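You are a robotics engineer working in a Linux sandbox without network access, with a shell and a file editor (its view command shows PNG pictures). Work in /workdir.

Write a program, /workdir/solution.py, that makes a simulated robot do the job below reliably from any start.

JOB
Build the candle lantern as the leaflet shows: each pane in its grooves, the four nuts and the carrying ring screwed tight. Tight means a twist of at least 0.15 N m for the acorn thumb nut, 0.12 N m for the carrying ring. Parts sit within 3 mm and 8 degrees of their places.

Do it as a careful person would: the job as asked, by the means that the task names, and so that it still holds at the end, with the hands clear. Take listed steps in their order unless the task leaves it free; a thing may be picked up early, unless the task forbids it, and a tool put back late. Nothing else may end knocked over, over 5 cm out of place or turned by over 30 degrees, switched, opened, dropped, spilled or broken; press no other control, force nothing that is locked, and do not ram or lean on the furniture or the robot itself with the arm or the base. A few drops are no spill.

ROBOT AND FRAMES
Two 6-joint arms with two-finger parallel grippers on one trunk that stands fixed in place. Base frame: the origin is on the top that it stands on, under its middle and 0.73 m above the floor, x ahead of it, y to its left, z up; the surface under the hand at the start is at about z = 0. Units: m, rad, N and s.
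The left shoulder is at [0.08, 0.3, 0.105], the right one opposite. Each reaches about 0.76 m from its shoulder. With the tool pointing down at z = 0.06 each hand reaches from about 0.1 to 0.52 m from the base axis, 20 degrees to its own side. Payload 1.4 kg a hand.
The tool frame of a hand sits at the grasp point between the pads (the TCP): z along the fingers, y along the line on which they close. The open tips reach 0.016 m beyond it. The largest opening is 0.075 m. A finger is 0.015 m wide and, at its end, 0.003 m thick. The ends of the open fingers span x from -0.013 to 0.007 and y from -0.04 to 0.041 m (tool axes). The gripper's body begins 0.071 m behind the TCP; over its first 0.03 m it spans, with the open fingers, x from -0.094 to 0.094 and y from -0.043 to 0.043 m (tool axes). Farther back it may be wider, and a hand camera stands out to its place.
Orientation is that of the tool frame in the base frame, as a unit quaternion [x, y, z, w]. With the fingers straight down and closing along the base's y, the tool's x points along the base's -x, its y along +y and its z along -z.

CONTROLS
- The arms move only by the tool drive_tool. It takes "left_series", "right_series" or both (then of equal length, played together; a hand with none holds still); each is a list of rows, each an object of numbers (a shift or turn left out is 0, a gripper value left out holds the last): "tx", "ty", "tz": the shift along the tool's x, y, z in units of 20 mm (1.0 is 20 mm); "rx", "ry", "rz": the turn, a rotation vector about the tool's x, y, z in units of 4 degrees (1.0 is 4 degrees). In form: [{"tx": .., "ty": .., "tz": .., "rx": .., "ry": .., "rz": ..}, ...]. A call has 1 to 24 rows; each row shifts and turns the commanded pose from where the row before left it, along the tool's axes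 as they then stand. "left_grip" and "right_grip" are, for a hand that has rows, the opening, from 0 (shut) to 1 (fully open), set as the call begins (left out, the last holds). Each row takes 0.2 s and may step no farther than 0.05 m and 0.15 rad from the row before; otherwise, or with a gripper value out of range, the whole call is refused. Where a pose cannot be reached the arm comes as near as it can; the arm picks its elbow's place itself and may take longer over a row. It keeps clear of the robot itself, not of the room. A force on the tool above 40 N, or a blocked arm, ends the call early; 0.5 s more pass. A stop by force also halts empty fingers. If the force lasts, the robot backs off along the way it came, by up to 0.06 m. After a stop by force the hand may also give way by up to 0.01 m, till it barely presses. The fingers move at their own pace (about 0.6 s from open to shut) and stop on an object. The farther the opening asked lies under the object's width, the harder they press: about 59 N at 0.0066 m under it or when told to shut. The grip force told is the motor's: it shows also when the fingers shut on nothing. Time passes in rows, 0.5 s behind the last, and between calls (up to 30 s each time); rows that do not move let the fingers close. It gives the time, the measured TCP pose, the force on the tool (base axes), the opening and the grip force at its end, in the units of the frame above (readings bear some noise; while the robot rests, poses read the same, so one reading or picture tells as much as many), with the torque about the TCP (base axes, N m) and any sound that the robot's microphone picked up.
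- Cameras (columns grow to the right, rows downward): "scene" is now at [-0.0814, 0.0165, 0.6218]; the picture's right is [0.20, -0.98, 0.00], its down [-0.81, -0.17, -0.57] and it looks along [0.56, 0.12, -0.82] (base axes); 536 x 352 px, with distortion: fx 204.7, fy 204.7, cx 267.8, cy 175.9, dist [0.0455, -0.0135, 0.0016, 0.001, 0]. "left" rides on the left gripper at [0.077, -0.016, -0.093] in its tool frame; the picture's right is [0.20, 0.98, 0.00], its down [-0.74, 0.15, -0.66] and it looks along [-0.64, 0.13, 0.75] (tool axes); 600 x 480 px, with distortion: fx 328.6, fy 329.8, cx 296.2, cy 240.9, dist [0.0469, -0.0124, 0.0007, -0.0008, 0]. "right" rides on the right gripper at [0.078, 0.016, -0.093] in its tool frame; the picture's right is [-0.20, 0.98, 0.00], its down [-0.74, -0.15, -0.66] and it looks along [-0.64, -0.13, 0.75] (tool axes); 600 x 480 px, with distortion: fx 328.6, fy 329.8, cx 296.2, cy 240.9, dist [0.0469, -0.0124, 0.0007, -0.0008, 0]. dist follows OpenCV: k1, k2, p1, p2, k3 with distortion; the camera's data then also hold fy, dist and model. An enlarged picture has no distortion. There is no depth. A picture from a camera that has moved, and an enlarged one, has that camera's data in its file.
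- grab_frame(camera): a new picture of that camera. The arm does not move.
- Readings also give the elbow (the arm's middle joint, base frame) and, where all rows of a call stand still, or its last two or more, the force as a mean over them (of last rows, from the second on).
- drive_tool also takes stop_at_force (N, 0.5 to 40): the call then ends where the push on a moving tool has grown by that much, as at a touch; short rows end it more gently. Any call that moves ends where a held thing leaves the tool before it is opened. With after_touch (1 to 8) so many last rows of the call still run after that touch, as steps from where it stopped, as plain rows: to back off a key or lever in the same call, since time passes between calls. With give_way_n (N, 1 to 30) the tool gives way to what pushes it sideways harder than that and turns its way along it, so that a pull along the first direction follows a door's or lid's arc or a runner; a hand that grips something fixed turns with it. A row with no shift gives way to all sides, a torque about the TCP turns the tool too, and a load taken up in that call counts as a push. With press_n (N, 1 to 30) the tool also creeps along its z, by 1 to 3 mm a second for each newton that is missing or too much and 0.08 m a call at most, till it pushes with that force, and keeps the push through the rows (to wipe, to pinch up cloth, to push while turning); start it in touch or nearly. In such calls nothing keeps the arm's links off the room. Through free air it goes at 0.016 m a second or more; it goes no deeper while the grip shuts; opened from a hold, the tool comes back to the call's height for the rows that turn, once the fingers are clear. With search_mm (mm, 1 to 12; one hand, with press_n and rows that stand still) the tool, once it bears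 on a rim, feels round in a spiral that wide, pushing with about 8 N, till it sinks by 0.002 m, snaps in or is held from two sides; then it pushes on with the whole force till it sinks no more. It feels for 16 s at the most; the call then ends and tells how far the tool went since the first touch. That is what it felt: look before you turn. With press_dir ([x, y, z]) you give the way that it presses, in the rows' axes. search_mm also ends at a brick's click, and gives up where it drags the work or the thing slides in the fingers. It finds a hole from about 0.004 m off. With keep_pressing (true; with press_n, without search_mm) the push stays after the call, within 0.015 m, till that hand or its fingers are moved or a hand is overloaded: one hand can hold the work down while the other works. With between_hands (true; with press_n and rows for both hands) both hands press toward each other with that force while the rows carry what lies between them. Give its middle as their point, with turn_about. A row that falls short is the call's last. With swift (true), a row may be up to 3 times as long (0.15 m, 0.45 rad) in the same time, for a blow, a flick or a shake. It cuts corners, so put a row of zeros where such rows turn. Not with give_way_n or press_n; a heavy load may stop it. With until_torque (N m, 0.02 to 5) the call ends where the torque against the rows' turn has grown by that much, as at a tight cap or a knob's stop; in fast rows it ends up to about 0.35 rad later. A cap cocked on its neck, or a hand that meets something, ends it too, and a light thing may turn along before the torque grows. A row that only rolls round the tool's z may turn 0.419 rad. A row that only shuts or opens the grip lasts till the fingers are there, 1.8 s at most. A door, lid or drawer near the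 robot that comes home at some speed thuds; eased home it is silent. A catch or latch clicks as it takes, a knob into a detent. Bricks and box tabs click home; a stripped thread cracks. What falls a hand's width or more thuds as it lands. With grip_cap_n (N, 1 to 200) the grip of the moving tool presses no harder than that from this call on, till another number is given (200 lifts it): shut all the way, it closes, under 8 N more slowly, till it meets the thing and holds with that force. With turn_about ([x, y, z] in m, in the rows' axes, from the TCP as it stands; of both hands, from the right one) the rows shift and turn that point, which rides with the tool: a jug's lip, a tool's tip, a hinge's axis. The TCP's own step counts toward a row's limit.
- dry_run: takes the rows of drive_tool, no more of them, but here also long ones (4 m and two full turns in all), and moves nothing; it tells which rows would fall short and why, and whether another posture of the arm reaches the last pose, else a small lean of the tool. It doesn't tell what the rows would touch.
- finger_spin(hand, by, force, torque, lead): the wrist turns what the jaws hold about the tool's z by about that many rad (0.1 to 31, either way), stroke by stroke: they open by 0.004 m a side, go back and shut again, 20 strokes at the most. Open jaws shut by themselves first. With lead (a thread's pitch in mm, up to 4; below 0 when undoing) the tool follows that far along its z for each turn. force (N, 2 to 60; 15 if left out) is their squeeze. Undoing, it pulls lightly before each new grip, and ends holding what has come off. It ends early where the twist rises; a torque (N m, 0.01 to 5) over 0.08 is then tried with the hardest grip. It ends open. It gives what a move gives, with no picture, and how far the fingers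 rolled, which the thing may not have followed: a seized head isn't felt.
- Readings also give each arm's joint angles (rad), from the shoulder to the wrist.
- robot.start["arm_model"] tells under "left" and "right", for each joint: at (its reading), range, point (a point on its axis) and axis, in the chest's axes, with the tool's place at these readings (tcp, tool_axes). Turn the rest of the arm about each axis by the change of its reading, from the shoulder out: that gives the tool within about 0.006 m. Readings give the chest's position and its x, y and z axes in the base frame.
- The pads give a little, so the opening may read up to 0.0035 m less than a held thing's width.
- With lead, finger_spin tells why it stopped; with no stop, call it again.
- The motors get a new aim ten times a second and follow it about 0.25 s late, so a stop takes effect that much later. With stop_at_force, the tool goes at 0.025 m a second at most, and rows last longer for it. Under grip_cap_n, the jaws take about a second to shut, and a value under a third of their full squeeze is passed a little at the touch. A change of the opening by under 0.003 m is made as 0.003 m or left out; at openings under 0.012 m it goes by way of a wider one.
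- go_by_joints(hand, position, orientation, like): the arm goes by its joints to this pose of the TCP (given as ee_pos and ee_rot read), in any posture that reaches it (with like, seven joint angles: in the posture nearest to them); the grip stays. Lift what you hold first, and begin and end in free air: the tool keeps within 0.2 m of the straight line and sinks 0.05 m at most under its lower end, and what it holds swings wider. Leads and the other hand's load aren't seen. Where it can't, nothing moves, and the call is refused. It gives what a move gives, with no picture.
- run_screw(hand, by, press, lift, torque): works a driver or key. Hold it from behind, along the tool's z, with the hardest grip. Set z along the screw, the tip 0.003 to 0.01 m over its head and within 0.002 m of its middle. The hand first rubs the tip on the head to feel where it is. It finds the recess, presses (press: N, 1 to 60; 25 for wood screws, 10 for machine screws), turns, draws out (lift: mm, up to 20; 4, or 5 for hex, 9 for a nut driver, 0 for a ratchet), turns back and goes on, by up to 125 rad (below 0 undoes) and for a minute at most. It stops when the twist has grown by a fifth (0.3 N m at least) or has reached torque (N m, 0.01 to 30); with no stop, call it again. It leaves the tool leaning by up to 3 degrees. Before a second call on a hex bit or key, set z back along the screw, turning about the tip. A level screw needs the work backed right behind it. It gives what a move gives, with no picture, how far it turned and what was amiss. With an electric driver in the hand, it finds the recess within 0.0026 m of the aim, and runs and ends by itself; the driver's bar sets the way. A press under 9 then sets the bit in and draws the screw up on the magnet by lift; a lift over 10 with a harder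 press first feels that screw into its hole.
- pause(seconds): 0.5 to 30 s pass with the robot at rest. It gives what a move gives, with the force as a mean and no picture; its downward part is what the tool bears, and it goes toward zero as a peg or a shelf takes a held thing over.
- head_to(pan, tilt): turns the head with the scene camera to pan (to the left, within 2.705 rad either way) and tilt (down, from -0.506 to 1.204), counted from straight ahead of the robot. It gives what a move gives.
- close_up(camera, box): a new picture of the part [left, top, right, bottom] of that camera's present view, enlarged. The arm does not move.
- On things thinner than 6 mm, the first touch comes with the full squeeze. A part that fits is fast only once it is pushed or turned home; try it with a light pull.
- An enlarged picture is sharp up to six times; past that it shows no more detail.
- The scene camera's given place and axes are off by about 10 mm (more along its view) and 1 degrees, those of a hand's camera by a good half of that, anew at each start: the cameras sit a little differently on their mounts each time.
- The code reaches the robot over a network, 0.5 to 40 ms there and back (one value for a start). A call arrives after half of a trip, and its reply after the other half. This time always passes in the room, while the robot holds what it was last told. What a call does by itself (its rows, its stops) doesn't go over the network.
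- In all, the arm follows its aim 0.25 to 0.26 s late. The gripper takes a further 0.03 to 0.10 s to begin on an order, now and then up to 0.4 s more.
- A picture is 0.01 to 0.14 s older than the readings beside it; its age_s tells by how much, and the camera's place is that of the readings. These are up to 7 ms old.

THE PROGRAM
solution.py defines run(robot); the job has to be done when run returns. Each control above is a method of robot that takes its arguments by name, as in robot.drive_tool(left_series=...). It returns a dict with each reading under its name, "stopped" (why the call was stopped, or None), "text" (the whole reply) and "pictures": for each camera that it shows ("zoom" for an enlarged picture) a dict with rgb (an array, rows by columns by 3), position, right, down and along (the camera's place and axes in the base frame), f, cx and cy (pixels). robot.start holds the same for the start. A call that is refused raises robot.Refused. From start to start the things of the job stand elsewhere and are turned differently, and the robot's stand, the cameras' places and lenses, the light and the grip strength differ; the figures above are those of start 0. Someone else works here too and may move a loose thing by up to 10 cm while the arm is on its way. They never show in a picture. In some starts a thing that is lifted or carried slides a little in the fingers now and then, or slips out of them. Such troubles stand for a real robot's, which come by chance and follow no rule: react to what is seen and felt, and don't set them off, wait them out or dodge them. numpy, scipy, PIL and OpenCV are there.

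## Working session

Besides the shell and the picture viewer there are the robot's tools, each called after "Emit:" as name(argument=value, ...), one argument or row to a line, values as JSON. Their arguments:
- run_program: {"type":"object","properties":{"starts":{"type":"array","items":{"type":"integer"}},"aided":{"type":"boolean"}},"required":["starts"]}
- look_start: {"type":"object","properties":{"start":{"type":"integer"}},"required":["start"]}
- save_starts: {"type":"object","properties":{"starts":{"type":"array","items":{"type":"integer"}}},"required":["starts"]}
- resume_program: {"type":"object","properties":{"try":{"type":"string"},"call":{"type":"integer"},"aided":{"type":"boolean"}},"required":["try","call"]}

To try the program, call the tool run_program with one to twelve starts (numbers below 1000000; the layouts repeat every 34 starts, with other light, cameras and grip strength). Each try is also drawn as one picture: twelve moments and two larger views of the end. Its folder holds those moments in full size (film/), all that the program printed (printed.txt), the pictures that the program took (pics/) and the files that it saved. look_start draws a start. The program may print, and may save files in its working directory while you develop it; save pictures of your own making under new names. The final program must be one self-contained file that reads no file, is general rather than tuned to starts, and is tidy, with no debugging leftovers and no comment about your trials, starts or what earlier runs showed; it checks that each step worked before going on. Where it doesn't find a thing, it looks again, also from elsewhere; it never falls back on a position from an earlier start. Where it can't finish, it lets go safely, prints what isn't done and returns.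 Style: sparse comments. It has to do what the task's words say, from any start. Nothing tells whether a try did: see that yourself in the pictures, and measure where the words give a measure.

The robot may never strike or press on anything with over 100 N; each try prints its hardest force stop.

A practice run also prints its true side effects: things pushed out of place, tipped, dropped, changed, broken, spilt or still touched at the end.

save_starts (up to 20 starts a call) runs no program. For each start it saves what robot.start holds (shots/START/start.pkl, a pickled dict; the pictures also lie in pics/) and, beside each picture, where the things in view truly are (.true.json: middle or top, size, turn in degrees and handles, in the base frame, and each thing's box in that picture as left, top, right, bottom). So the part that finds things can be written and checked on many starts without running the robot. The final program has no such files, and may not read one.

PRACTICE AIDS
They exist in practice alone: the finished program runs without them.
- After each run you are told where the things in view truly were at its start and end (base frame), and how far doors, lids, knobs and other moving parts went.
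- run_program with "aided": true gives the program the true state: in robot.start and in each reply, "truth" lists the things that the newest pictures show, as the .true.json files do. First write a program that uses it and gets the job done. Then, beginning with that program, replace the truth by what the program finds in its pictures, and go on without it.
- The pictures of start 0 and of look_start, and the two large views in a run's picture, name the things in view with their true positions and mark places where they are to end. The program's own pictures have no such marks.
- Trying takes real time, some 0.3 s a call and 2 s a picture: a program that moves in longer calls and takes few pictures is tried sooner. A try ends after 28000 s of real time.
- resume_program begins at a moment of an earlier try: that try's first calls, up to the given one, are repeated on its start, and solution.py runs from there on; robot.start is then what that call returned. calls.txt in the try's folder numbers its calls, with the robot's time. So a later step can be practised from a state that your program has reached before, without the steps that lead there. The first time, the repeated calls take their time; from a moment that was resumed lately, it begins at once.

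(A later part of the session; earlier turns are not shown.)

```bash
cd /workdir; wc -l src/*.py; cat src/70_handle.py
```

```text
   152 src/10_geom.py
   250 src/20_shapes.py
   299 src/30_vision.py
    40 src/35_kin.py
   287 src/40_arm.py
   228 src/50_detect.py
   328 src/60_bench.py
    71 src/65_scout.py
   462 src/70_handle.py
   194 src/75_fit.py
   110 src/77_screw.py
   198 src/78_site.py
   170 src/80_job.py
  2789 total
# ---------------------------------------------------------- handling parts

HOVER = 0.045
HAND_DOUBT = spread(0.8, 0.8, 0.8, 0.17, 0.17, 0.17)


class Hold:
    """The ways to hold one kind of part: poses of the tool in the part's frame. Spare grips serve where those fail."""

    def __init__(self, grips, symmetry, width, gap, force, play, spare=()):
        grips, spare = np.reshape(grips, (-1, 4, 4)), np.reshape(spare, (-1, 4, 4))
        self.grips, self.usual = np.r_[grips, spare], np.arange(len(grips) + len(spare)) < len(grips)
        self.symmetry = symmetry.reshape(-1, 4, 4)
        self.width, self.gap, self.force, self.play = np.multiply(width, MM), gap * MM, force, play

    def allows(self, ways, spare=False):
        """Which of these ways of the tool, one for each grip, point downward enough and close level."""
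        _, slant, rise = np.moveaxis(ways[..., 0, Z, :3], -1, 0)
        level = (abs(slant) < np.where(self.usual, 0.15, 0.4)) | (self.width.min() < 0.005)
        return level & (-rise > np.cos(np.where(self.usual, 57 * DEG, 80 * DEG))) & (self.usual | spare)


def pinch(heights, tilts, depth, offsets=(0,)):
    """Tool poses that put the point at each height of the part this far beyond the TCP (mm)."""
    height, tilt, offset = grid(heights, tilts, offsets)
    return shift(offset * MM, 0, height * MM) @ tool(0, tilt) @ shift(z=-depth * MM)


def hoop_pinch(tilts):
    return shift(z=HOOP_AT) @ pinch([0], tilts, 3) @ shift(0.004)


def skew_pinch(height, depth, skews, tilts=np.outer((1, -1), (58, 74, 90, 115)) * DEG):
    """Grips that are also askew to the part's axis; unless tilts are given, on a toppled part."""
    return (shift(z=height * MM) @ turn(X, np.array(skews) * DEG)[:, None] @ pinch([0], tilts, depth)).reshape(-1, 4, 4)


def either_end(length):
    return np.array([np.eye(4), shift(z=length) @ turn(X, PI)])


USUAL_PLAY = spread(1.5, 0.4, 1.5, 0.7, 2, 0.7)
INWARD = degrees(-50, -10, 10)
HOLDS = {
    "socket": Hold(pinch([30.5], degrees(0, 50, 5), 8), ROUND, 42, 52, 25, USUAL_PLAY, pinch([30.5], INWARD, 8)),
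    "candle": Hold(pinch([54], degrees(0, 55, 5), 5), ROUND, 35, 46, 25, USUAL_PLAY,
                   np.r_[pinch([54], INWARD, 5), skew_pinch(46, 6, (0, 30, -30))]),
    "post": Hold(FOUR_WAYS[:, None] @ pinch([98, 113], degrees(-112, 112, 8), 10),
                 turn(Z, PI / 4) @ either_end(POST_LENGTH) @ turn(Z, -PI / 4), 20, 32, 50, spread(1, 0.3, 1, 0.5, 1.5, 0.5)),
    "pane": Hold(pinch([100, 110], degrees(-50, 55, 5), 2, [0, 15]), TWO_WAYS[:, None] @ either_end(PANE_HEIGHT),
                 3, 18, 59, spread(1.5, 0.3, 1.5, 0.5, 1.5, 0.7),
                 np.r_[pinch([65, 80], degrees(-60, -40, 10), 2, [38]), pinch([55, 62, 69], degrees(-80, -40, 10), 6, [42])]),
    "roof": Hold(ROUND[:6, None] @ pinch([59.5], degrees(0, 50, 5), 0), FOUR_WAYS, 40, 54, 59, spread(1.5, 0.4, 1.5, 0.7, 3, 0.7)),
    "nut": Hold(pinch([15], degrees(0, 50, 5), 7), ROUND, (22, 28), 32, 35, USUAL_PLAY,
                np.r_[pinch([15], INWARD[1:], 7), skew_pinch(14, 9.5, (0, 35, -35, 90)), skew_pinch(15, 7, (20, -20), degrees(0, 45, 15))]),
    "ring": Hold(FOUR_WAYS[:2, None] @ hoop_pinch(degrees(0, 55, 5)), TWO_WAYS, (9, 42), 56, 40, USUAL_PLAY,
                 np.r_[hoop_pinch(INWARD), pinch([53], degrees(-45, 45, 15), 5), turn(Z, PI / 2) @ skew_pinch(36, 11.5, (0,))]),
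}
PASSED_BY_HAND = "post", "pane"
# A nut in a flat grip is set down on the rim of its foot, from where it rights itself.
TIPPED_NUT = toppled("nut", 16)[0]
SLANT_FORCE = 10


class Slant:
    """Fingers that cannot line up with a part meet it askew. As it is drawn up, it swings into line about a point.

    axis: one of the part's, or the vertical if None; sweep: the length of finger that it crosses; grips: those that serve.
    """

    def __init__(self, point, axis, angles, sweep, grips):
        self.pivot, self.axis, self.angles, self.sweep, self.grips = shift(*point), axis, np.array(angles) * DEG, sweep, grips

    def poses(self, poses, angle):
        pivots = poses @ self.pivot
        axes = pivots[:, Z, :3] if self.axis is None else np.eye(3)[[self.axis]]
        turns = [from_twist(np.c_[0 * axes, sign * angle * axes]) for sign in (1, -1)]
        return (pivots @ turns @ inv(self.pivot)).reshape(-1, 4, 4)


STANDING_PANE = Slant((0, 0, 0.11), X, (6, 12), 0.027, HOLDS["pane"].grips[:, Z, 3] >= 0.11)
LYING_PANE = Slant((0.042, 0, 0), Z, (32,), 0.012, HOLDS["pane"].grips[:, X, 3] > 0.044)
LYING_POST = Slant((0, 0, 0.098), None, (25, 45), 0.04, abs(apply(HOLDS["post"].grips, [[0, 0, 0.01]])[:, 0, Z] - 0.098) < MM)


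def slant_for(part):
    if part.name == "pane":
        return LYING_PANE if is_toppled(part) else STANDING_PANE if way_in(part) is above else None
    return LYING_POST if part.name == "post" else None


def stacked(poses, top, step=0.015):
    """The poses on the way up from each pose."""
    return above(poses[..., None, :, :], np.linspace(0, top, int(top / step) + 2))


def backed(poses, distance):
    return poses @ shift(z=-distance)


def tool_ways(name, poses, top, turns):
    """For each pose of a part and each grip, the tool's poses on the way up and through the turns."""
    tools = poses[:, None, None] @ turns @ HOLDS[name].grips[:, None]
    return stacked(tools, top, 0.025).reshape(tools.shape[:2] + (-1, 4, 4))


def righted(pose):
    return flat(*pose[:2, 3], yaw_of(pose)) if np.isclose(pose[Z, Z], TIPPED_NUT[Z, Z]) else pose


def opening(part, slant=0):
    extra = slant_for(part).sweep * np.tan(slant) if slant else 0.01 * is_toppled(part)
    return min(HOLDS[part.name].gap + extra, OPEN)


def way_in(part):
    """Fingers come down on a part, but along their own line to a pane that leans."""
    return backed if part.name == "pane" and abs(part.pose[Z, Y]) > 0.15 else above


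def eased(arm, poses, below=0, share=1):
    """The tool poses, pitched outward about a point this far below them where the wrist is near its limit."""
    q = arm.joints(poses)
    pivot = flat(poses[..., 0, 3], poses[..., 1, 3], q[..., 0], poses[..., 2, 3] - below)
    return pivot @ turn(Y, -share * np.clip(1.1 * (q[..., 3] - 1.35), 0, 0.5)) @ inv(pivot) @ poses


def comfort(side, q):
    """How comfortably the joints follow each way: below 0.2 not at all, 1 well."""
    score = np.minimum(slack(side, q).min(-1) / 0.3, 1.5)
    return np.where(abs(np.diff(q, axis=-2)).max((-1, -2), initial=0) > 1, -1, score)


class Choice:
    """For each grip of a part: how easy it is for an arm at the best of some poses, and that pose."""

    def __init__(self, arm, ease, poses):
        self.arm, self.ease, self.poses = arm, ease.max(0), poses[ease.argmax(0)]


def best_ease(choices):
    return max(choice.ease.max() for choice in choices)


def common_grip(firsts, lasts):
    """The ease, the choices and the grip with which one arm best does both."""
    plans = []
    for first, last in zip(firsts, lasts):
        ease = np.minimum(np.minimum(first.ease, last.ease), 1) + 0.05 * last.ease * (first.ease > 0.2)
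        plans.append((ease.max(), first, last, ease.argmax()))
    return max(plans, key=lambda plan: plan[0])


class Handler(Scout):
    """Picks parts up, passes them on and sets them down."""

    def ease(self, arm, ways, gap, ignore):
        """The comfort of each way, lowered where room is short or where a try has failed."""
        q = arm.joints(ways)
        score = comfort(arm.side, q)
        good = score > 0.2
        score[~good] = 0
        if good.any():
            room = arm.clearance(q[good].reshape(-1, 6), self.obstacles(arm, ignore, False), gap, headroom=0.008)
            room = room.reshape(good.sum(), -1).min(1) / 0.012
            score[good] = 0.9 * np.minimum(score[good], room) + 0.05 * (score[good] + room)
        for goal in self.shunned:
            near = norm(norm((ways - goal) * (0.03, 0.03, 0.06, 1))).min(-1) < 0.03
            score[near] = np.minimum(score[near], np.clip(0.6 * score[near], 0.25, 0.6))
        return score

    def choices(self, part, poses, top=None, turns=STILL, slant=0):
        """The choice of each arm for lifting the part from these poses, or for keeping it upright up to the top."""
        hold, choices, fallen = HOLDS[part.name], [], part.name in self.lost or is_toppled(part)
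        skew = abs(hold.grips[:, Z, Y])
        for arm in self.arms:
            ways = tool_ways(part.name, poses, top or HOVER, turns)
            if not top:
                ways[:, :, -1] = eased(arm, ways[:, :, -1])
            if not top and way_in(part) is backed:
                ways = np.concatenate([backed(ways[:, :, :1], np.array([0, HOVER / 2, HOVER, 0])), ways], 2)
            ease, allowed = np.zeros(ways.shape[:2]), hold.allows(ways, fallen or not (top or part.name == "pane"))
            ease[allowed] = self.ease(arm, ways[allowed], opening(part, slant), [part])
            ease = np.where(hold.usual, ease, np.minimum(ease, 0.25 + 0.15 * fallen + 0.1 * ease - 0.15 * skew))
            if slant:
                ease = np.minimum(ease, 0.55 + 0.05 * ease - 0.3 * min(slant, 0.3)) * slant_for(part).grips
            choices.append(Choice(arm, ease * ((skew < 0.1) | (not top)), poses))
        return choices

    def locate(self, arm, part, doubt):
        """Finds a part anew with the hand's camera; the doubt about its place is in mm."""
        points, holder = cloud_of([part]), self.other(arm)
        views = [arm.camera.look(around(points, 3 * doubt * MM))]
        free = {holder.grasp: HOLDS[part.name].play} if holder.load is part else {part: freedom(part, doubt, 3)}
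        if holder.load is part and doubt > 3:
            views.append(holder.camera.look(points))
        fit = Fit(views, [[part]], {**free, arm.hand: doubt * HAND_DOUBT}, self.bodies())
        log("locate", part.name, fit.quality(part), *map(mmdeg, (fit.scales @ fit.x).reshape(-1, 6)), fit=fit)
        # A post that lies shifted along its length still shows half of its outline in place.
        if fit.quality(part, view=views[0]) < (0.63 if part.name == "post" and part.parent is None else 0.55):
            fit.undo()
            raise Lost(part)
        arm.trust()
        return views[0]

    def reach(self, arm, goal, gap=None):
        """Travels to a tool pose, sending the other arm away if it is near."""
        other, self.goal = self.other(arm), goal
        if not other.load and norm(cloud_of(other.bodies) - goal[:3, 3]).min() < 0.3:
            self.park(other)
        self.travel(arm, arm.joints(goal), gap)

    def approach(self, arm, part, grip, gap, away=above):
        """Brings the open fingers around the part by sight; tells whether they got there."""
        hover = away(part.pose @ grip, HOVER)
        self.reach(arm, eased(arm, hover) if away is above else hover, gap)
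        for doubt in (4, 2):
            self.locate(arm, part, doubt)
            arm.settle(away(part.pose @ grip, 0.028), 0.0015)
        arm.glide(part.pose @ grip)
        log("near grip", mmdeg(to_twist(inv(part.pose @ grip) @ arm.hand.pose)))
        if norm((part.pose @ grip - arm.hand.pose)[:3, 3]) < 0.008:
            arm.settle(part.pose @ grip, 0.0012, 2)
        log("at grip", mmdeg(to_twist(inv(part.pose @ grip) @ arm.hand.pose)))
        return norm((part.pose @ grip - arm.hand.pose)[:3, 3]) < 0.005

    def pick(self, arm, part, grip, away=above, slant=0):
        if not (self.approach(arm, part, grip, opening(part, slant), away) and self.close_on(arm, part, slant)):
            arm.grip(opening(part, slant))
            arm.glide(away(arm.commanded, HOVER))
            raise Lost(part, "was missed by the fingers")

    def close_on(self, arm, part, slant):
        hold = HOLDS[part.name]
        arm.grip(0, SLANT_FORCE if slant else hold.force)
        log("gripped", part.name, arm.gap * 1000, arm.squeeze, slant / DEG, arm.force)
        if arm.gap < 0.0008 or np.all(abs(arm.gap + 0.0015 - hold.width) > 0.0035 + 0.04 * slant):
            return False
        part.attach(arm.grasp)
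        part.T = shift(y=-apply(part.T, part.shape.core)[Y]) @ part.T
        arm.load, arm.held_gap = part, min(arm.gap, hold.width.max())
        return True

    def let_go(self, arm):
        arm.grip(HOLDS[arm.unload().name].gap)

    def rise(self, arm, height, pace=0.4):
        """Goes straight up as far as the arm can, by this height at most."""
        way = stacked(arm.commanded, height, 0.005)
        way = way[np.cumprod(slack(arm.side, arm.joints(inv(arm.fix) @ way) + arm.lag) > 0.03, dtype=bool)]
        if len(way) > 1:
            arm.follow(way, pace)

    def seize(self, choice, k, part):
        """Closes the k-th grip on a resting part; gives the fingers' slant."""
        hold = HOLDS[part.name]
        part.put(min(part.pose @ hold.symmetry, key=lambda pose: np.sum(abs(pose - choice.poses[k]))))
        lean = inv(part.pose) @ choice.poses[k]
        slant = round(norm(to_twist(lean)[3:]), 3)
        self.pick(choice.arm, part, lean @ hold.grips[k], way_in(part), slant)
        return slant

    def take(self, choice, k, part):
        """Picks up a resting part with the k-th grip, tilting it on the way up if the wrist needs that."""
        arm, hold = choice.arm, HOLDS[part.name]
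        if arm.load is part:
            return arm
        slant = self.seize(choice, k, part)
        swing = (part.pose - arm.commanded @ inv(hold.grips[k]))[:3, 3] * (1, 1, 0) * (0 < slant < 0.3)
        heights = np.linspace(0, 0.14, 29)
        way = shift(*np.outer(swing, ramp(heights, 0.02, 0.05))) @ above(arm.commanded, heights)
        way = eased(arm, way, arm.commanded[2, 3], ramp(heights, 0.026, HOVER))
        good = (self.ease(arm, way[:, None], arm.gap, ()) > 0.2) | (heights < 0.031)
        arm.follow(way[np.cumprod(good, dtype=bool)], 0.15 if slant else 0.4)
        if slant:
            part.T = inv(hold.grips[k])
            log("drawn", arm.gap * 1000, arm.squeeze, arm.force, good.sum())
            arm.grip(0, hold.force)
        if slant > 0.3:
            self.regain(arm)
        return arm

    def free_spots(self, part, taken=np.zeros((0, 3))):
        """Places on the table where the part keeps well away from everything, and from these points."""
        spots = table_grid(0.025)
        spots = spots[(abs(spots[:, X] - 0.31) < 0.2) & (abs(spots[:, Y]) < 0.46)]
        others = [f for f in self.things if f is not part] + [self.mast] + [arm.pedestal for arm in self.arms]
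        points = np.r_[cloud_of(others)[::3], taken]
        room = (cdist(spots[:, :2], points[:, :2]) - 0.3 * np.minimum(points[:, Z], 0.15)).min(1)
        size = norm((apply(part.pose, part.shape.corners) - centre(part))[:, :2]).max()
        return spots[room > min(size + 0.03, np.sort(room)[-10])]

    def resting_poses(self, part, grip, spots):
        """Some poses in which a part can be set down with this grip."""
        if part.name == "pane":
            slots = empty_slots(self.loose("rack")[0], [f for f in self.loose("pane") if f is not part])
            return (slots[:, None] @ HOLDS["pane"].symmetry).reshape(-1, 4, 4)
        rests = [TIPPED_NUT if part.name == "nut" and -grip[Z, Z] < np.cos(47 * DEG) else RESTS[part.name][0]]
        rests += [T for T in TOPPLED.get(part.name, ()) if part.name in self.lost][:1]
        rests = [max(T @ ROUND, key=lambda rest: -(rest @ grip)[2, 2]) for T in rests]
        rests = [shift(*-apply(T, part.shape.core)[:2]) @ T for T in rests]
        x, y, _ = self.rng.choice(spots, 200).T
        return flat(x, y, self.rng.uniform(-PI, PI, len(x))) @ self.rng.choice(rests, len(x))

    def relocate(self, part, least=0.2, lasts=None, taken=np.zeros((0, 3))):
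        """Moves a part to a free spot from where it can go on to one of the last choices, if that is easy enough."""
        hold, spots, options = HOLDS[part.name], self.free_spots(part, taken), []
        grips, places, enough = (8, 60, 0.4) if is_toppled(part) else (3, 8, 0.8)
        for first in self.beginnings(part):
            for k in np.argsort(-first.ease)[:min(grips, np.sum(first.ease > least))]:
                poses = self.resting_poses(part, hold.grips[k], spots)
                ease = self.ease(first.arm, stacked(poses @ hold.grips[k], HOVER, 0.025), hold.gap, [part])
                rating = np.minimum(ease, min(first.ease[k], 1)) - 0.6 * norm((poses[:, :2, 3] - (0.3, 0)) * (1, 0.5))
                rating += 0.4 * poses[:, Z, Z] - 0.3 * poses[:, X, Z] * is_toppled(part)
                options += [(rating[i], first, k, poses[i]) for i in np.argsort(-rating)[:places] if ease[i] > least]
        best, plan = least, None
        for _, first, k, pose in sorted(options, key=lambda option: -option[0])[:150]:
            onward = common_grip(self.choices(part, righted(pose) @ hold.symmetry), lasts)[0] if lasts else 1
            if onward > best:
                best, plan = onward, (first, k, pose)
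            if plan and best > (enough * min(1, best_ease(lasts)) if lasts else 0):
                break
        log("relocate", part.name, best, plan and plan[2][:2, 3])
        if plan:
            first, k, pose = plan
            self.set_down(self.take(first, k, part), pose)
        return plan is not None

    def set_down(self, arm, pose):
        part = arm.load
        self.reach(arm, self.hand_for(arm, above(pose, HOVER)))
        arm.settle(self.hand_for(arm, above(pose, 0.008)), 0.001)
        arm.glide(self.hand_for(arm, above(pose, -0.002)), 0.1)
        self.let_go(arm)
        part.put(righted(pose))
        self.rise(arm, HOVER)

    def lay_down(self, arm):
        """Lowers a held part onto any free spot, as flat as the arm can hold it there."""
        part, (x, y, _) = arm.load, self.rng.choice(self.free_spots(arm.load), 1500).T
        heading, tilt, roll = self.rng.uniform((-PI, 0, -2), (PI, 1.5, 2), (len(x), 3)).T
        poses = shift(x, y) @ tool(heading, tilt) @ turn(Z, roll) @ arm.grasp.T @ part.T
        poses = above(poses, -apply(poses, part.shape.corners)[..., Z].min(1))
        ease = self.ease(arm, stacked(self.hand_for(arm, poses), HOVER, 0.025), HOLDS[part.name].gap, [part])
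        self.set_down(arm, poses[np.argmin(apply(poses, part.shape.core[None])[:, 0, Z] + (ease < 0.2))])

    def regain(self, arm):
        """Finds out how far a held part has turned in the fingers."""
        part, fits = arm.load, []
        views = [camera.look(around(cloud_of([part]), 0.04)) for camera in (self.head, arm.camera)]
        for arm.grasp.T in arm.grasp.T @ turn(Y, np.array([0, 1, -1, 2, -2, 3, -3, 4, -4, 0]) * 14 * DEG):
            fits.append(Fit(views, [[part]], {arm.grasp: 4 * HOLDS[part.name].play, arm.hand: 2 * HAND_DOUBT}, self.bodies(), [1]))
            fits[-1].undo()
        fit = max(fits, key=lambda fit: min(fit.quality(part), fit.quality(part, view=views[0]) + 0.2))
        if fit.quality(part) > max(0.55, fits[0].quality(part) + 0.05) or fit.quality(part) > 0.7:
            fit.move(fit.x)
            fit.undo(arm.hand)
        log("regain", part.name, np.array([[f.quality(part, view=v) for f in fits] for v in views]), mmdeg(to_twist(arm.grasp.T)), fit=fit, views=views)

    def meeting(self, giver, part, grip, wishes):
        """The best way to pass on a part held with this grip: rating, giver's pose, symmetry and taker's grip."""
        taker, hold = self.other(giver), HOLDS[part.name]
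        way, k = grid(np.arange(len(hold.symmetry)), np.flatnonzero(wishes > 0.2))
        grips = inv(grip) @ hold.symmetry[way] @ hold.grips[k]
        points = np.vstack([apply(T, shape.cloud) for T, shape, _ in gripper(giver.side, np.eye(4), hold.gap)])
        ways = [grips] + [T for d in (HOVER / 2, HOVER) for T in (backed(grips, d), shift(z=d) @ grips)]
        room = np.min([shape.nearest(T, points) for hands in ways for T, shape, _ in gripper(taker.side, hands, hold.gap)], 0)
        worth = np.minimum(np.minimum(wishes[k], 1), (room - 0.006) / 0.012)
        best = np.argsort(-worth - 0.2 * self.rng.random(len(k)))[:min(30, np.sum(worth > 0.2))]
        x, y, z, pitch, yaw, roll = self.rng.uniform((0.22, -0.15, 0.2, 0.6, -1.2, -1.7), (0.48, 0.15, 0.42, 2.9, 1.2, 1.7), (1200, 6)).T
        hands = flat(x, y, np.arctan2(y - 0.3 * giver.side, x - 0.06), z) @ turn(Y, pitch) @ turn(X, yaw) @ turn(Z, roll)
        ease = np.minimum(*(slack(giver.side, giver.joints(backed(hands, d))) for d in (0, HOVER))) / 0.3
        hands, ease = hands[ease > 0.5], ease[ease > 0.5, None]
        for d in (0, HOVER):
            ease = np.minimum(ease, slack(taker.side, joints_for(taker.side, backed(hands[:, None] @ grips[best], d))) / 0.4)
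        rating = np.minimum(ease, worth[best]) + 0.1 * (np.minimum(ease, 1.5) + worth[best] - 2)
        things = cloud_of([f for f in self.things if f is not part] + [self.mast])
        for i, j in zip(*np.unravel_index(np.argsort(-rating, None)[:min(40, np.sum(rating > 0.15))], rating.shape)):
            q = giver.joints(backed(hands[i], np.array([0, HOVER])))
            links = np.vstack([apply(giver.frames(q[0])[n], shape.cloud) for n, shape in ARM_LINKS.items()])
            others = taker.joints(backed(hands[i] @ grips[best[j]], np.array([0, HOVER])))
            if (giver.clearance(q, things, hold.gap, (part.shape, inv(grip))).min() > 0.02
                    and taker.clearance(others, np.r_[things, links], hold.gap).min() > 0.02):
                return rating[i, j], hands[i], hold.symmetry[way[best[j]]], k[best[j]]
        return 0, None, None, None

    def passes(self, part, firsts, lasts):
        """The best plan with one or two hand-overs: rating, first choice and grip, meetings and last choice."""
        hold, best = HOLDS[part.name], (0,)
        outward = np.clip(-hold.grips[:, 2, 2] / 0.7, 0, 1) * hold.usual
        tries = [(min(a.ease[k], b.ease.max(), 1) * (0.5 if a.arm is b.arm else 1), a, k, b)
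                 for a in firsts for b in lasts for k in np.flatnonzero(a.ease > 0.2)]
        tries.sort(key=lambda t: -t[0] - 0.3 * outward[t[2]] - 3 * hold.grips[t[2], 2, 3])
        for limit, first, k, last in tries[:30]:
            if 0.75 * limit < best[0]:
                continue
            arm, grip, meetings = first.arm, k, []
            for wishes in [outward, last.ease][first.arm is not last.arm:]:
                rating, *meeting, grip = self.meeting(arm, part, hold.grips[grip], wishes)
                limit, arm = min(limit, rating), self.other(arm)
                if limit <= best[0]:
                    break
                meetings.append((*meeting, grip))
            else:
                best = limit, first, k, meetings, last
        return best

    def hand_over(self, giver, hand, way, k):
        taker, part = self.other(giver), giver.load
        self.reach(giver, hand)
        part.T = part.T @ way
        self.pick(taker, part, HOLDS[part.name].grips[k], backed)
        self.let_go(giver)
        giver.glide(backed(giver.commanded, HOVER), 0.5)
        return taker

    def beginnings(self, part):
        """The choice of each arm for picking the part up; a part that is in hand stays as it is."""
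        hold = HOLDS[part.name]
        if part.parent not in [arm.grasp for arm in self.arms]:
            poses, slant = part.pose @ hold.symmetry, slant_for(part)
            options = [self.choices(part, poses)] if slant is not LYING_PANE else []
            for angle in slant.angles if slant else ():
                if options and best_ease(options[-1]) > (0.33 if part.name == "pane" else 0.2):
                    break
                options.append(self.choices(part, slant.poses(poses, angle), slant=angle))
            return max(options, key=best_ease)
        off = norm(to_twist(part.parent.T @ part.T @ hold.symmetry[:, None] @ hold.grips) * REACH)
        way = off.min(1).argmin()
        part.T, part.parent.T = part.parent.T @ part.T @ hold.symmetry[way], np.eye(4)
        return [Choice(arm, 1.0 * (off[[way]] == off.min()) * (arm.load is part), STILL) for arm in self.arms]

    def fetch(self, part, seats, top, turns=STILL):
        """Brings the part to this height over one of its seats, which are given in the base's frame."""
        self.examine(part)
        firsts = self.beginnings(part)
        lasts = self.choices(part, self.base.pose @ seats, top, turns)
        ease, first, last, k = common_grip(firsts, lasts)
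        possible = min(best_ease(firsts), best_ease(lasts))
        log("plan", part.name, ease, first.arm.name, [c.ease.max().round(2) for c in firsts + lasts])
        meetings = []
        awkward = ease < np.clip(0.5 * possible, 0.2, 0.5)
        if awkward and part.name in PASSED_BY_HAND:
            plan = self.passes(part, firsts, lasts)
            log("passes", plan[0])
            if plan[0] > max(ease, 0):
                ease, first, k, meetings, last = plan
        elif awkward and self.relocate(part, max(1.3 * ease, 0.2), lasts):
            return self.fetch(part, seats, top, turns)
        if ease < 0.2:
            self.relocate(part)
            raise Lost(part, "cannot be brought to its place")
        arm = self.take(first, k, part)
        for hand, way, k in meetings:
            arm = self.hand_over(arm, hand, way, k)
        seat = inv(self.base.pose) @ last.poses[k]
        self.reach(arm, self.hand_for(arm, self.base.pose @ above(seat, top)))
        return arm, seat

    def hand_for(self, arm, pose):
        """The tool pose that puts the held part at this pose."""
        return pose @ inv(arm.grasp.T @ arm.load.T)
```

```bash
cd /workdir; cat dev/k7.py; echo ------; cat dev/k8.py; echo -----; cat tools/fake.sh; echo ----; cat dev/fake.py
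```

```text
from fake import *
np.set_printoptions(precision=3)
def w28():
    b=world(28)
    for name,n in (('socket',1),('candle',1),('post',4)):
        for k,f in enumerate(b.loose(name)):f.parent=b.base;f.T=STEPS[name].seats[k,0]
    P=b.loose('pane')
    for k,f in enumerate(P[1:]):f.parent=b.base;f.T=STEPS['pane'].seats[k,0]
    p=P[0];p.parent=None;p.T=shift(.19,-.304,.024)@turn(Z,-92*DEG)@turn(X,-70*DEG)@shift(z=-PANE_HEIGHT/2)
    return b,p
if __name__=='__main__':
    b,p=w28();print(apply(p.T,[(0,0,0),(0,0,.123)]))
    G=[];I=[]
    for h in range(55,120,10):
      for side in(1,-1):
        for ang in range(0,130,10):
          for sl in range(-40,41,5):
            for roll in (-20,-10,0,10,20):
              for flip in(0,1):
                d=np.array([side*np.sin(ang*DEG),0,np.cos(ang*DEG)]);pt=np.array([side*.0465,0,h*MM])
                z=-d;y=np.array([0,1.,0]);T=np.eye(4);T[:3]=np.c_[np.cross(y,z),y,z,pt]
                G.append(T@turn(X,sl*DEG)@turn(Z,roll*DEG+flip*PI)@shift(z=-.002));I.append((h,side,ang,sl,roll,flip))
    G=p.T@np.array(G);I=np.array(I)
    for arm in b.arms:
        q=arm.joints(G);c=slack(arm.side,q)/.3;k=np.flatnonzero(c>.2);room=arm.clearance(q[k],b.obstacles(arm,[p],False),.02)
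        ok=k[room>.001];r=room[room>.001];print(arm.name,len(k),len(ok))
        for j in np.argsort(abs(I[ok,3])+abs(I[ok,4])-1000*np.minimum(r,.006))[:25]:print(I[ok[j]],round(c[ok[j]],2),round(r[j]*1000,1),G[ok[j],:3,2],limits(b,arm,q[ok[j]][None],.02,[p],0))
------
from k7 import *
b,p=w28();hold=HOLDS['pane']
for a in (25,30,35,40,45):
    LYING_PANE.angles=np.array([a*DEG]);C=b.beginnings(p)
    for c in C:
        k=c.ease.argmax();g=c.poses[k]@hold.grips[k]
        if c.ease[k]>0:print(a,c.arm.name,k,c.ease[k].round(3),hold.grips[k][:3,3],hold.grips[k][:3,2],g[:3,2],(slack(c.arm.side,c.arm.joints(g))/.3).round(2),limits(b,c.arm,c.arm.joints(g)[None],opening(p,a*DEG),[p],0))
-----
#!/bin/bash
# fake.sh starts... : kinematic dry runs on two CPUs
cd /workdir; a=();b=();i=0; for s in "$@"; do if ((i%2)); then a+=($s); else b+=($s); fi; i=$((i+1)); done
(timeout 570 python3 dev/fake.py ${a[@]} > /tmp/f1.txt 2>&1 & timeout 570 python3 dev/fake.py ${b[@]} > /tmp/f2.txt 2>&1; wait); cat /tmp/f1.txt /tmp/f2.txt | cut -c1-${CUT:-700}
----
"""Kinematic dry run of the whole program with perfect sight."""
from lay import *
import lib,time,sys,os,traceback
VERB=os.environ.get('V');OUT=[]
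def log(*a,**k):
    if a[0]=='TROUBLE' and sum('!!' in o for o in OUT)>1:raise SystemError(a[1])
    if VERB and a[0] not in('settle','miss','peck','stroke','slot','at grip'):print(*[round(float(x),2) if isinstance(x,(float,np.floating)) else x for x in a])
    if a[0]=='plan':OUT.append('%s%s%.1f'%(a[1][:2],a[3][0].upper(),a[2]))
    if a[0]=='passes':OUT[-1]+='>%.1f'%a[1]
    if a[0]=='relocate':OUT.append('(mv %s %.1f)'%(a[1],a[2]))
    if a[0]=='drag':OUT.append('(drag %d,%d)'%(1000*norm(a[1]-B[0].base.T[:2,3]),wrap(a[2]*DEG-yaw_of(B[0].base.T))/DEG))
    if a[0]=='gripped' and a[4]:OUT.append('/%d'%round(a[4]))
    if a[0]=='site':OUT.append('site%.2f'%a[1])
    if a[0]=='strokes':OUT.append('s%d'%a[3])
    if a[0]=='TROUBLE':OUT.append('!!'+str(a[1]))
lib.log=log;lib.mmdeg=lambda x:np.r_[x[:3]*1000,x[3:]/DEG];B=[None]
class Robot:
    Refused=KeyError
    def __init__(s,n):s.start=pickle.load(open(f'/workdir/shots/{n}/start.pkl','rb'));s.t=0;s.turned={}
def send(arm,path,gap=None,**o):
    b=B[0];b.robot.t+=.5+.2*len(path);arm.aim=np.array(path[-1]);arm.update(arm.aim)
    if slack(arm.side,np.array(path)).min()<-.02:OUT.append('!!slack%.2f'%slack(arm.side,np.array(path)).min())
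    if len(path)>1 and norm(path[0]-path[-1])>1e-6:
        P=cloud_of(b.other(arm).bodies+[b.mast]);c=arm.clearance(np.array(path),P).min()
        near=apply(arm.hand.pose,[0,0,.005]);P=cloud_of([f for f in b.things if f is not arm.load]);fr=arm.frames(np.array(path))
        c2=min(HANDS[arm.side].nearest(fr[-1],P).min(),*[sh.nearest(fr[k],P).min() for k,sh in ARM_LINKS.items()])
        st=[f.name for f in traceback.extract_stack()]
        if (c<-.001 or c2<.002) and 'drag' not in st:OUT.append('<%s %s>'%('.'.join(st[-5:-2]),limits(b,arm,np.array(path),arm.gap,[],0,True)))
    if gap is not None:
        if gap==0:
            p=apply(arm.hand.pose,[0,0,.005]);f=min(b.things,key=lambda f:norm(cloud_of([f])-p).min()-.02*(f.name in('ring','nut','socket','candle')))
            gap=.0055 if f.name=='base' else float(np.min(HOLDS[f.name].width)) if f.name in HOLDS else 0
        arm.squeeze=10*(gap<=arm.gap);arm.gap=gap
        for finger,side in zip(arm.fingers,(1,-1)):finger.T=shift(y=side*gap/2)
Arm.send=send
_sw=Strokes.swing
def swing(s,angle,pace,press=0,**o):
    if o and s.turned>2*PI*1.8:s.turned=2*PI*6;return 'torque'
    return _sw(s,angle,pace,press,**o)
Strokes.swing=swing
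def inspect(b,arm,doubt,limit):
    if not b.watching and limit<.0005:b.watching=b.watch(b.other(arm),arm.load.pose[:3,3],np.cross([0,0,1],unit(arm.hand.pose[:3,1])))
    return True
def grooves(b,post):
    m=apply(post.pose,post.shape.core);b.watch(b.left if m[Y]>0 else b.right,m,post.pose[:3,Z],.7);post.T=post.T@FOUR_WAYS[b.rng.integers(4)];post.shape=SHAPES['grooved post']
Builder.locate=lambda *a:None;Builder.inspect=inspect;Builder.sits=lambda *a:True;Builder.find_grooves=grooves
Builder.survey=lambda b:[b.park(a) for a in b.arms]
def limits(b,arm,q,gap,ignore,headroom=.008,other=False):
    frames=arm.frames(q);R={}
    for name,points in [(f.name,cloud_of([f])) for f in b.things+[b.mast]+b.other(arm).bodies*other if f not in ignore and f is not arm.load]+[('fence',apply(a.pedestal.pose,FENCE.cloud)) for a in b.arms]:
        for k,shape in ARM_LINKS.items():
            if name!='fence':R['L%d-'%k+name]=min(R.get('L%d-'%k+name,1),((shape.nearest(frames[k],points)-.008)*FAR/(FAR-.008)).min())
        for n,(T,shape,m) in zip('hff',gripper(arm.side,frames[-1],gap,headroom)):R[n+'-'+name]=min(R.get(n+'-'+name,1),(shape.nearest(T,points)-m).min())
    for n,(T,shape,m) in zip('hff',gripper(arm.side,frames[-1],gap,headroom)):
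        c=apply(T,shape.corners);R[n+'-table']=c[...,2].min()-m;R[n+'-self']=ARM_LINKS[1].distance(apply(inv(frames[1]),c)).min()
    return ' '.join('%s%+d'%(k,round(v*1000)) for k,v in R.items() if v<.007)
def why(b,part,poses,top=HOVER,turns=STILL):
    W=tool_ways(part.name,poses,top,turns);W=W[HOLDS[part.name].allows(W,top==HOVER)]
    for arm in b.arms:
        q=arm.joints(W);c=comfort(arm.side,q);e=b.ease(arm,W,HOLDS[part.name].gap,[part]);ks=np.flatnonzero(c>.2);ks=ks[np.argsort(-e[ks])]
        print('   ',arm.name,len(ks),*['| e%.2f c%.2f t%d h%d %s'%(e[k],c[k],np.arccos(-W[k,0,2,2])/DEG,np.arctan2(W[k,0,1,2],W[k,0,0,2])/DEG,limits(b,arm,q[k],HOLDS[part.name].gap,[part])) for k in ks[np.unique(np.int32(np.array([0,.1,.5])*len(ks)))[:len(ks)]]])
_f=Builder.fetch
def fetch(b,part,seats,top,turns=STILL):
    try:return _f(b,part,seats,top,turns)
    except Trouble as t:
        if os.environ.get('W') and 'cannot be' in str(t):
            print(t,'part',part.pose[:2,3].round(2),round(yaw_of(part.pose)/DEG),'base',b.base.T[:2,3].round(2),round(yaw_of(b.base.T)/DEG),'seat',(b.base.pose@seats[0])[:2,3].round(2))
            why(b,part,part.pose@HOLDS[part.name].symmetry);why(b,part,b.base.pose@seats,top,turns);raise SystemError
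        raise
Builder.fetch=fetch
_r=Bench.route
def route(b,arm,goal,gap):
    p=_r(b,arm,goal,gap)
    if p is None and os.environ.get('W'):print('NO ROUTE',OUT[-1],arm.name,arm.q.round(2),goal.round(2),limits(b,arm,arm.q[None],gap,[],0,True),'/',limits(b,arm,goal[None],gap,[],0,True),arm.frames(goal)[-1][:3,2:].T.round(2).ravel())
    return p
Bench.route=route
def world(n,spin=0):
    W=pickle.load(open('/workdir/dev/worlds.pkl','rb'))[int(n)];b=B[0]=Builder(Robot(n))
    for a in b.arms:a.update(b.parking(a));a.aim=a.q;a.wall=W['wall']
    b.things=[Frame(k,T,shape=SHAPES[k]) for k,T in W['things']]+[Frame('leaflet',T,shape=Shape().solid(c,PAPER,outline=False)) for T,c in W['leaflet']]
    b.base=b.loose('base')[0];b.base.T=b.base.T@turn(Z,spin*DEG)
    for p in b.loose('pane'):p.attach(b.loose('rack')[0])
    for k,c in COUNTS.items():
        if len(b.loose(k))<c:
            f=Frame(k,shape=SHAPES[k]);f.T=shift(*b.rng.choice(b.free_spots(f)));b.things.append(f)
    OUT.clear()
    return b
Builder.regain=lambda *a:None;Builder.examine=lambda *a:None
if __name__=='__main__':
  for n in sys.argv[1:]:
    b=world(n,float(os.environ.get('SPIN',0)));t0=time.process_time()
    if os.environ.get('TOUR'):OUT.append('tour %d %d'%tuple(len(b.tour(a,[b.base]+b.loose('roof'),9)) for a in b.arms))
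    import signal;signal.signal(signal.SIGALRM,lambda *a:1/0);signal.alarm(int(os.environ.get('T',100)))
    try:b.build()
    except SystemError:pass
    except Exception:OUT.append(traceback.format_exc()[-int(os.environ.get('TB',160)):])
    print(n,' '.join(OUT),'sim %ds cpu %ds'%(b.robot.t,time.process_time()-t0),flush=True)
```

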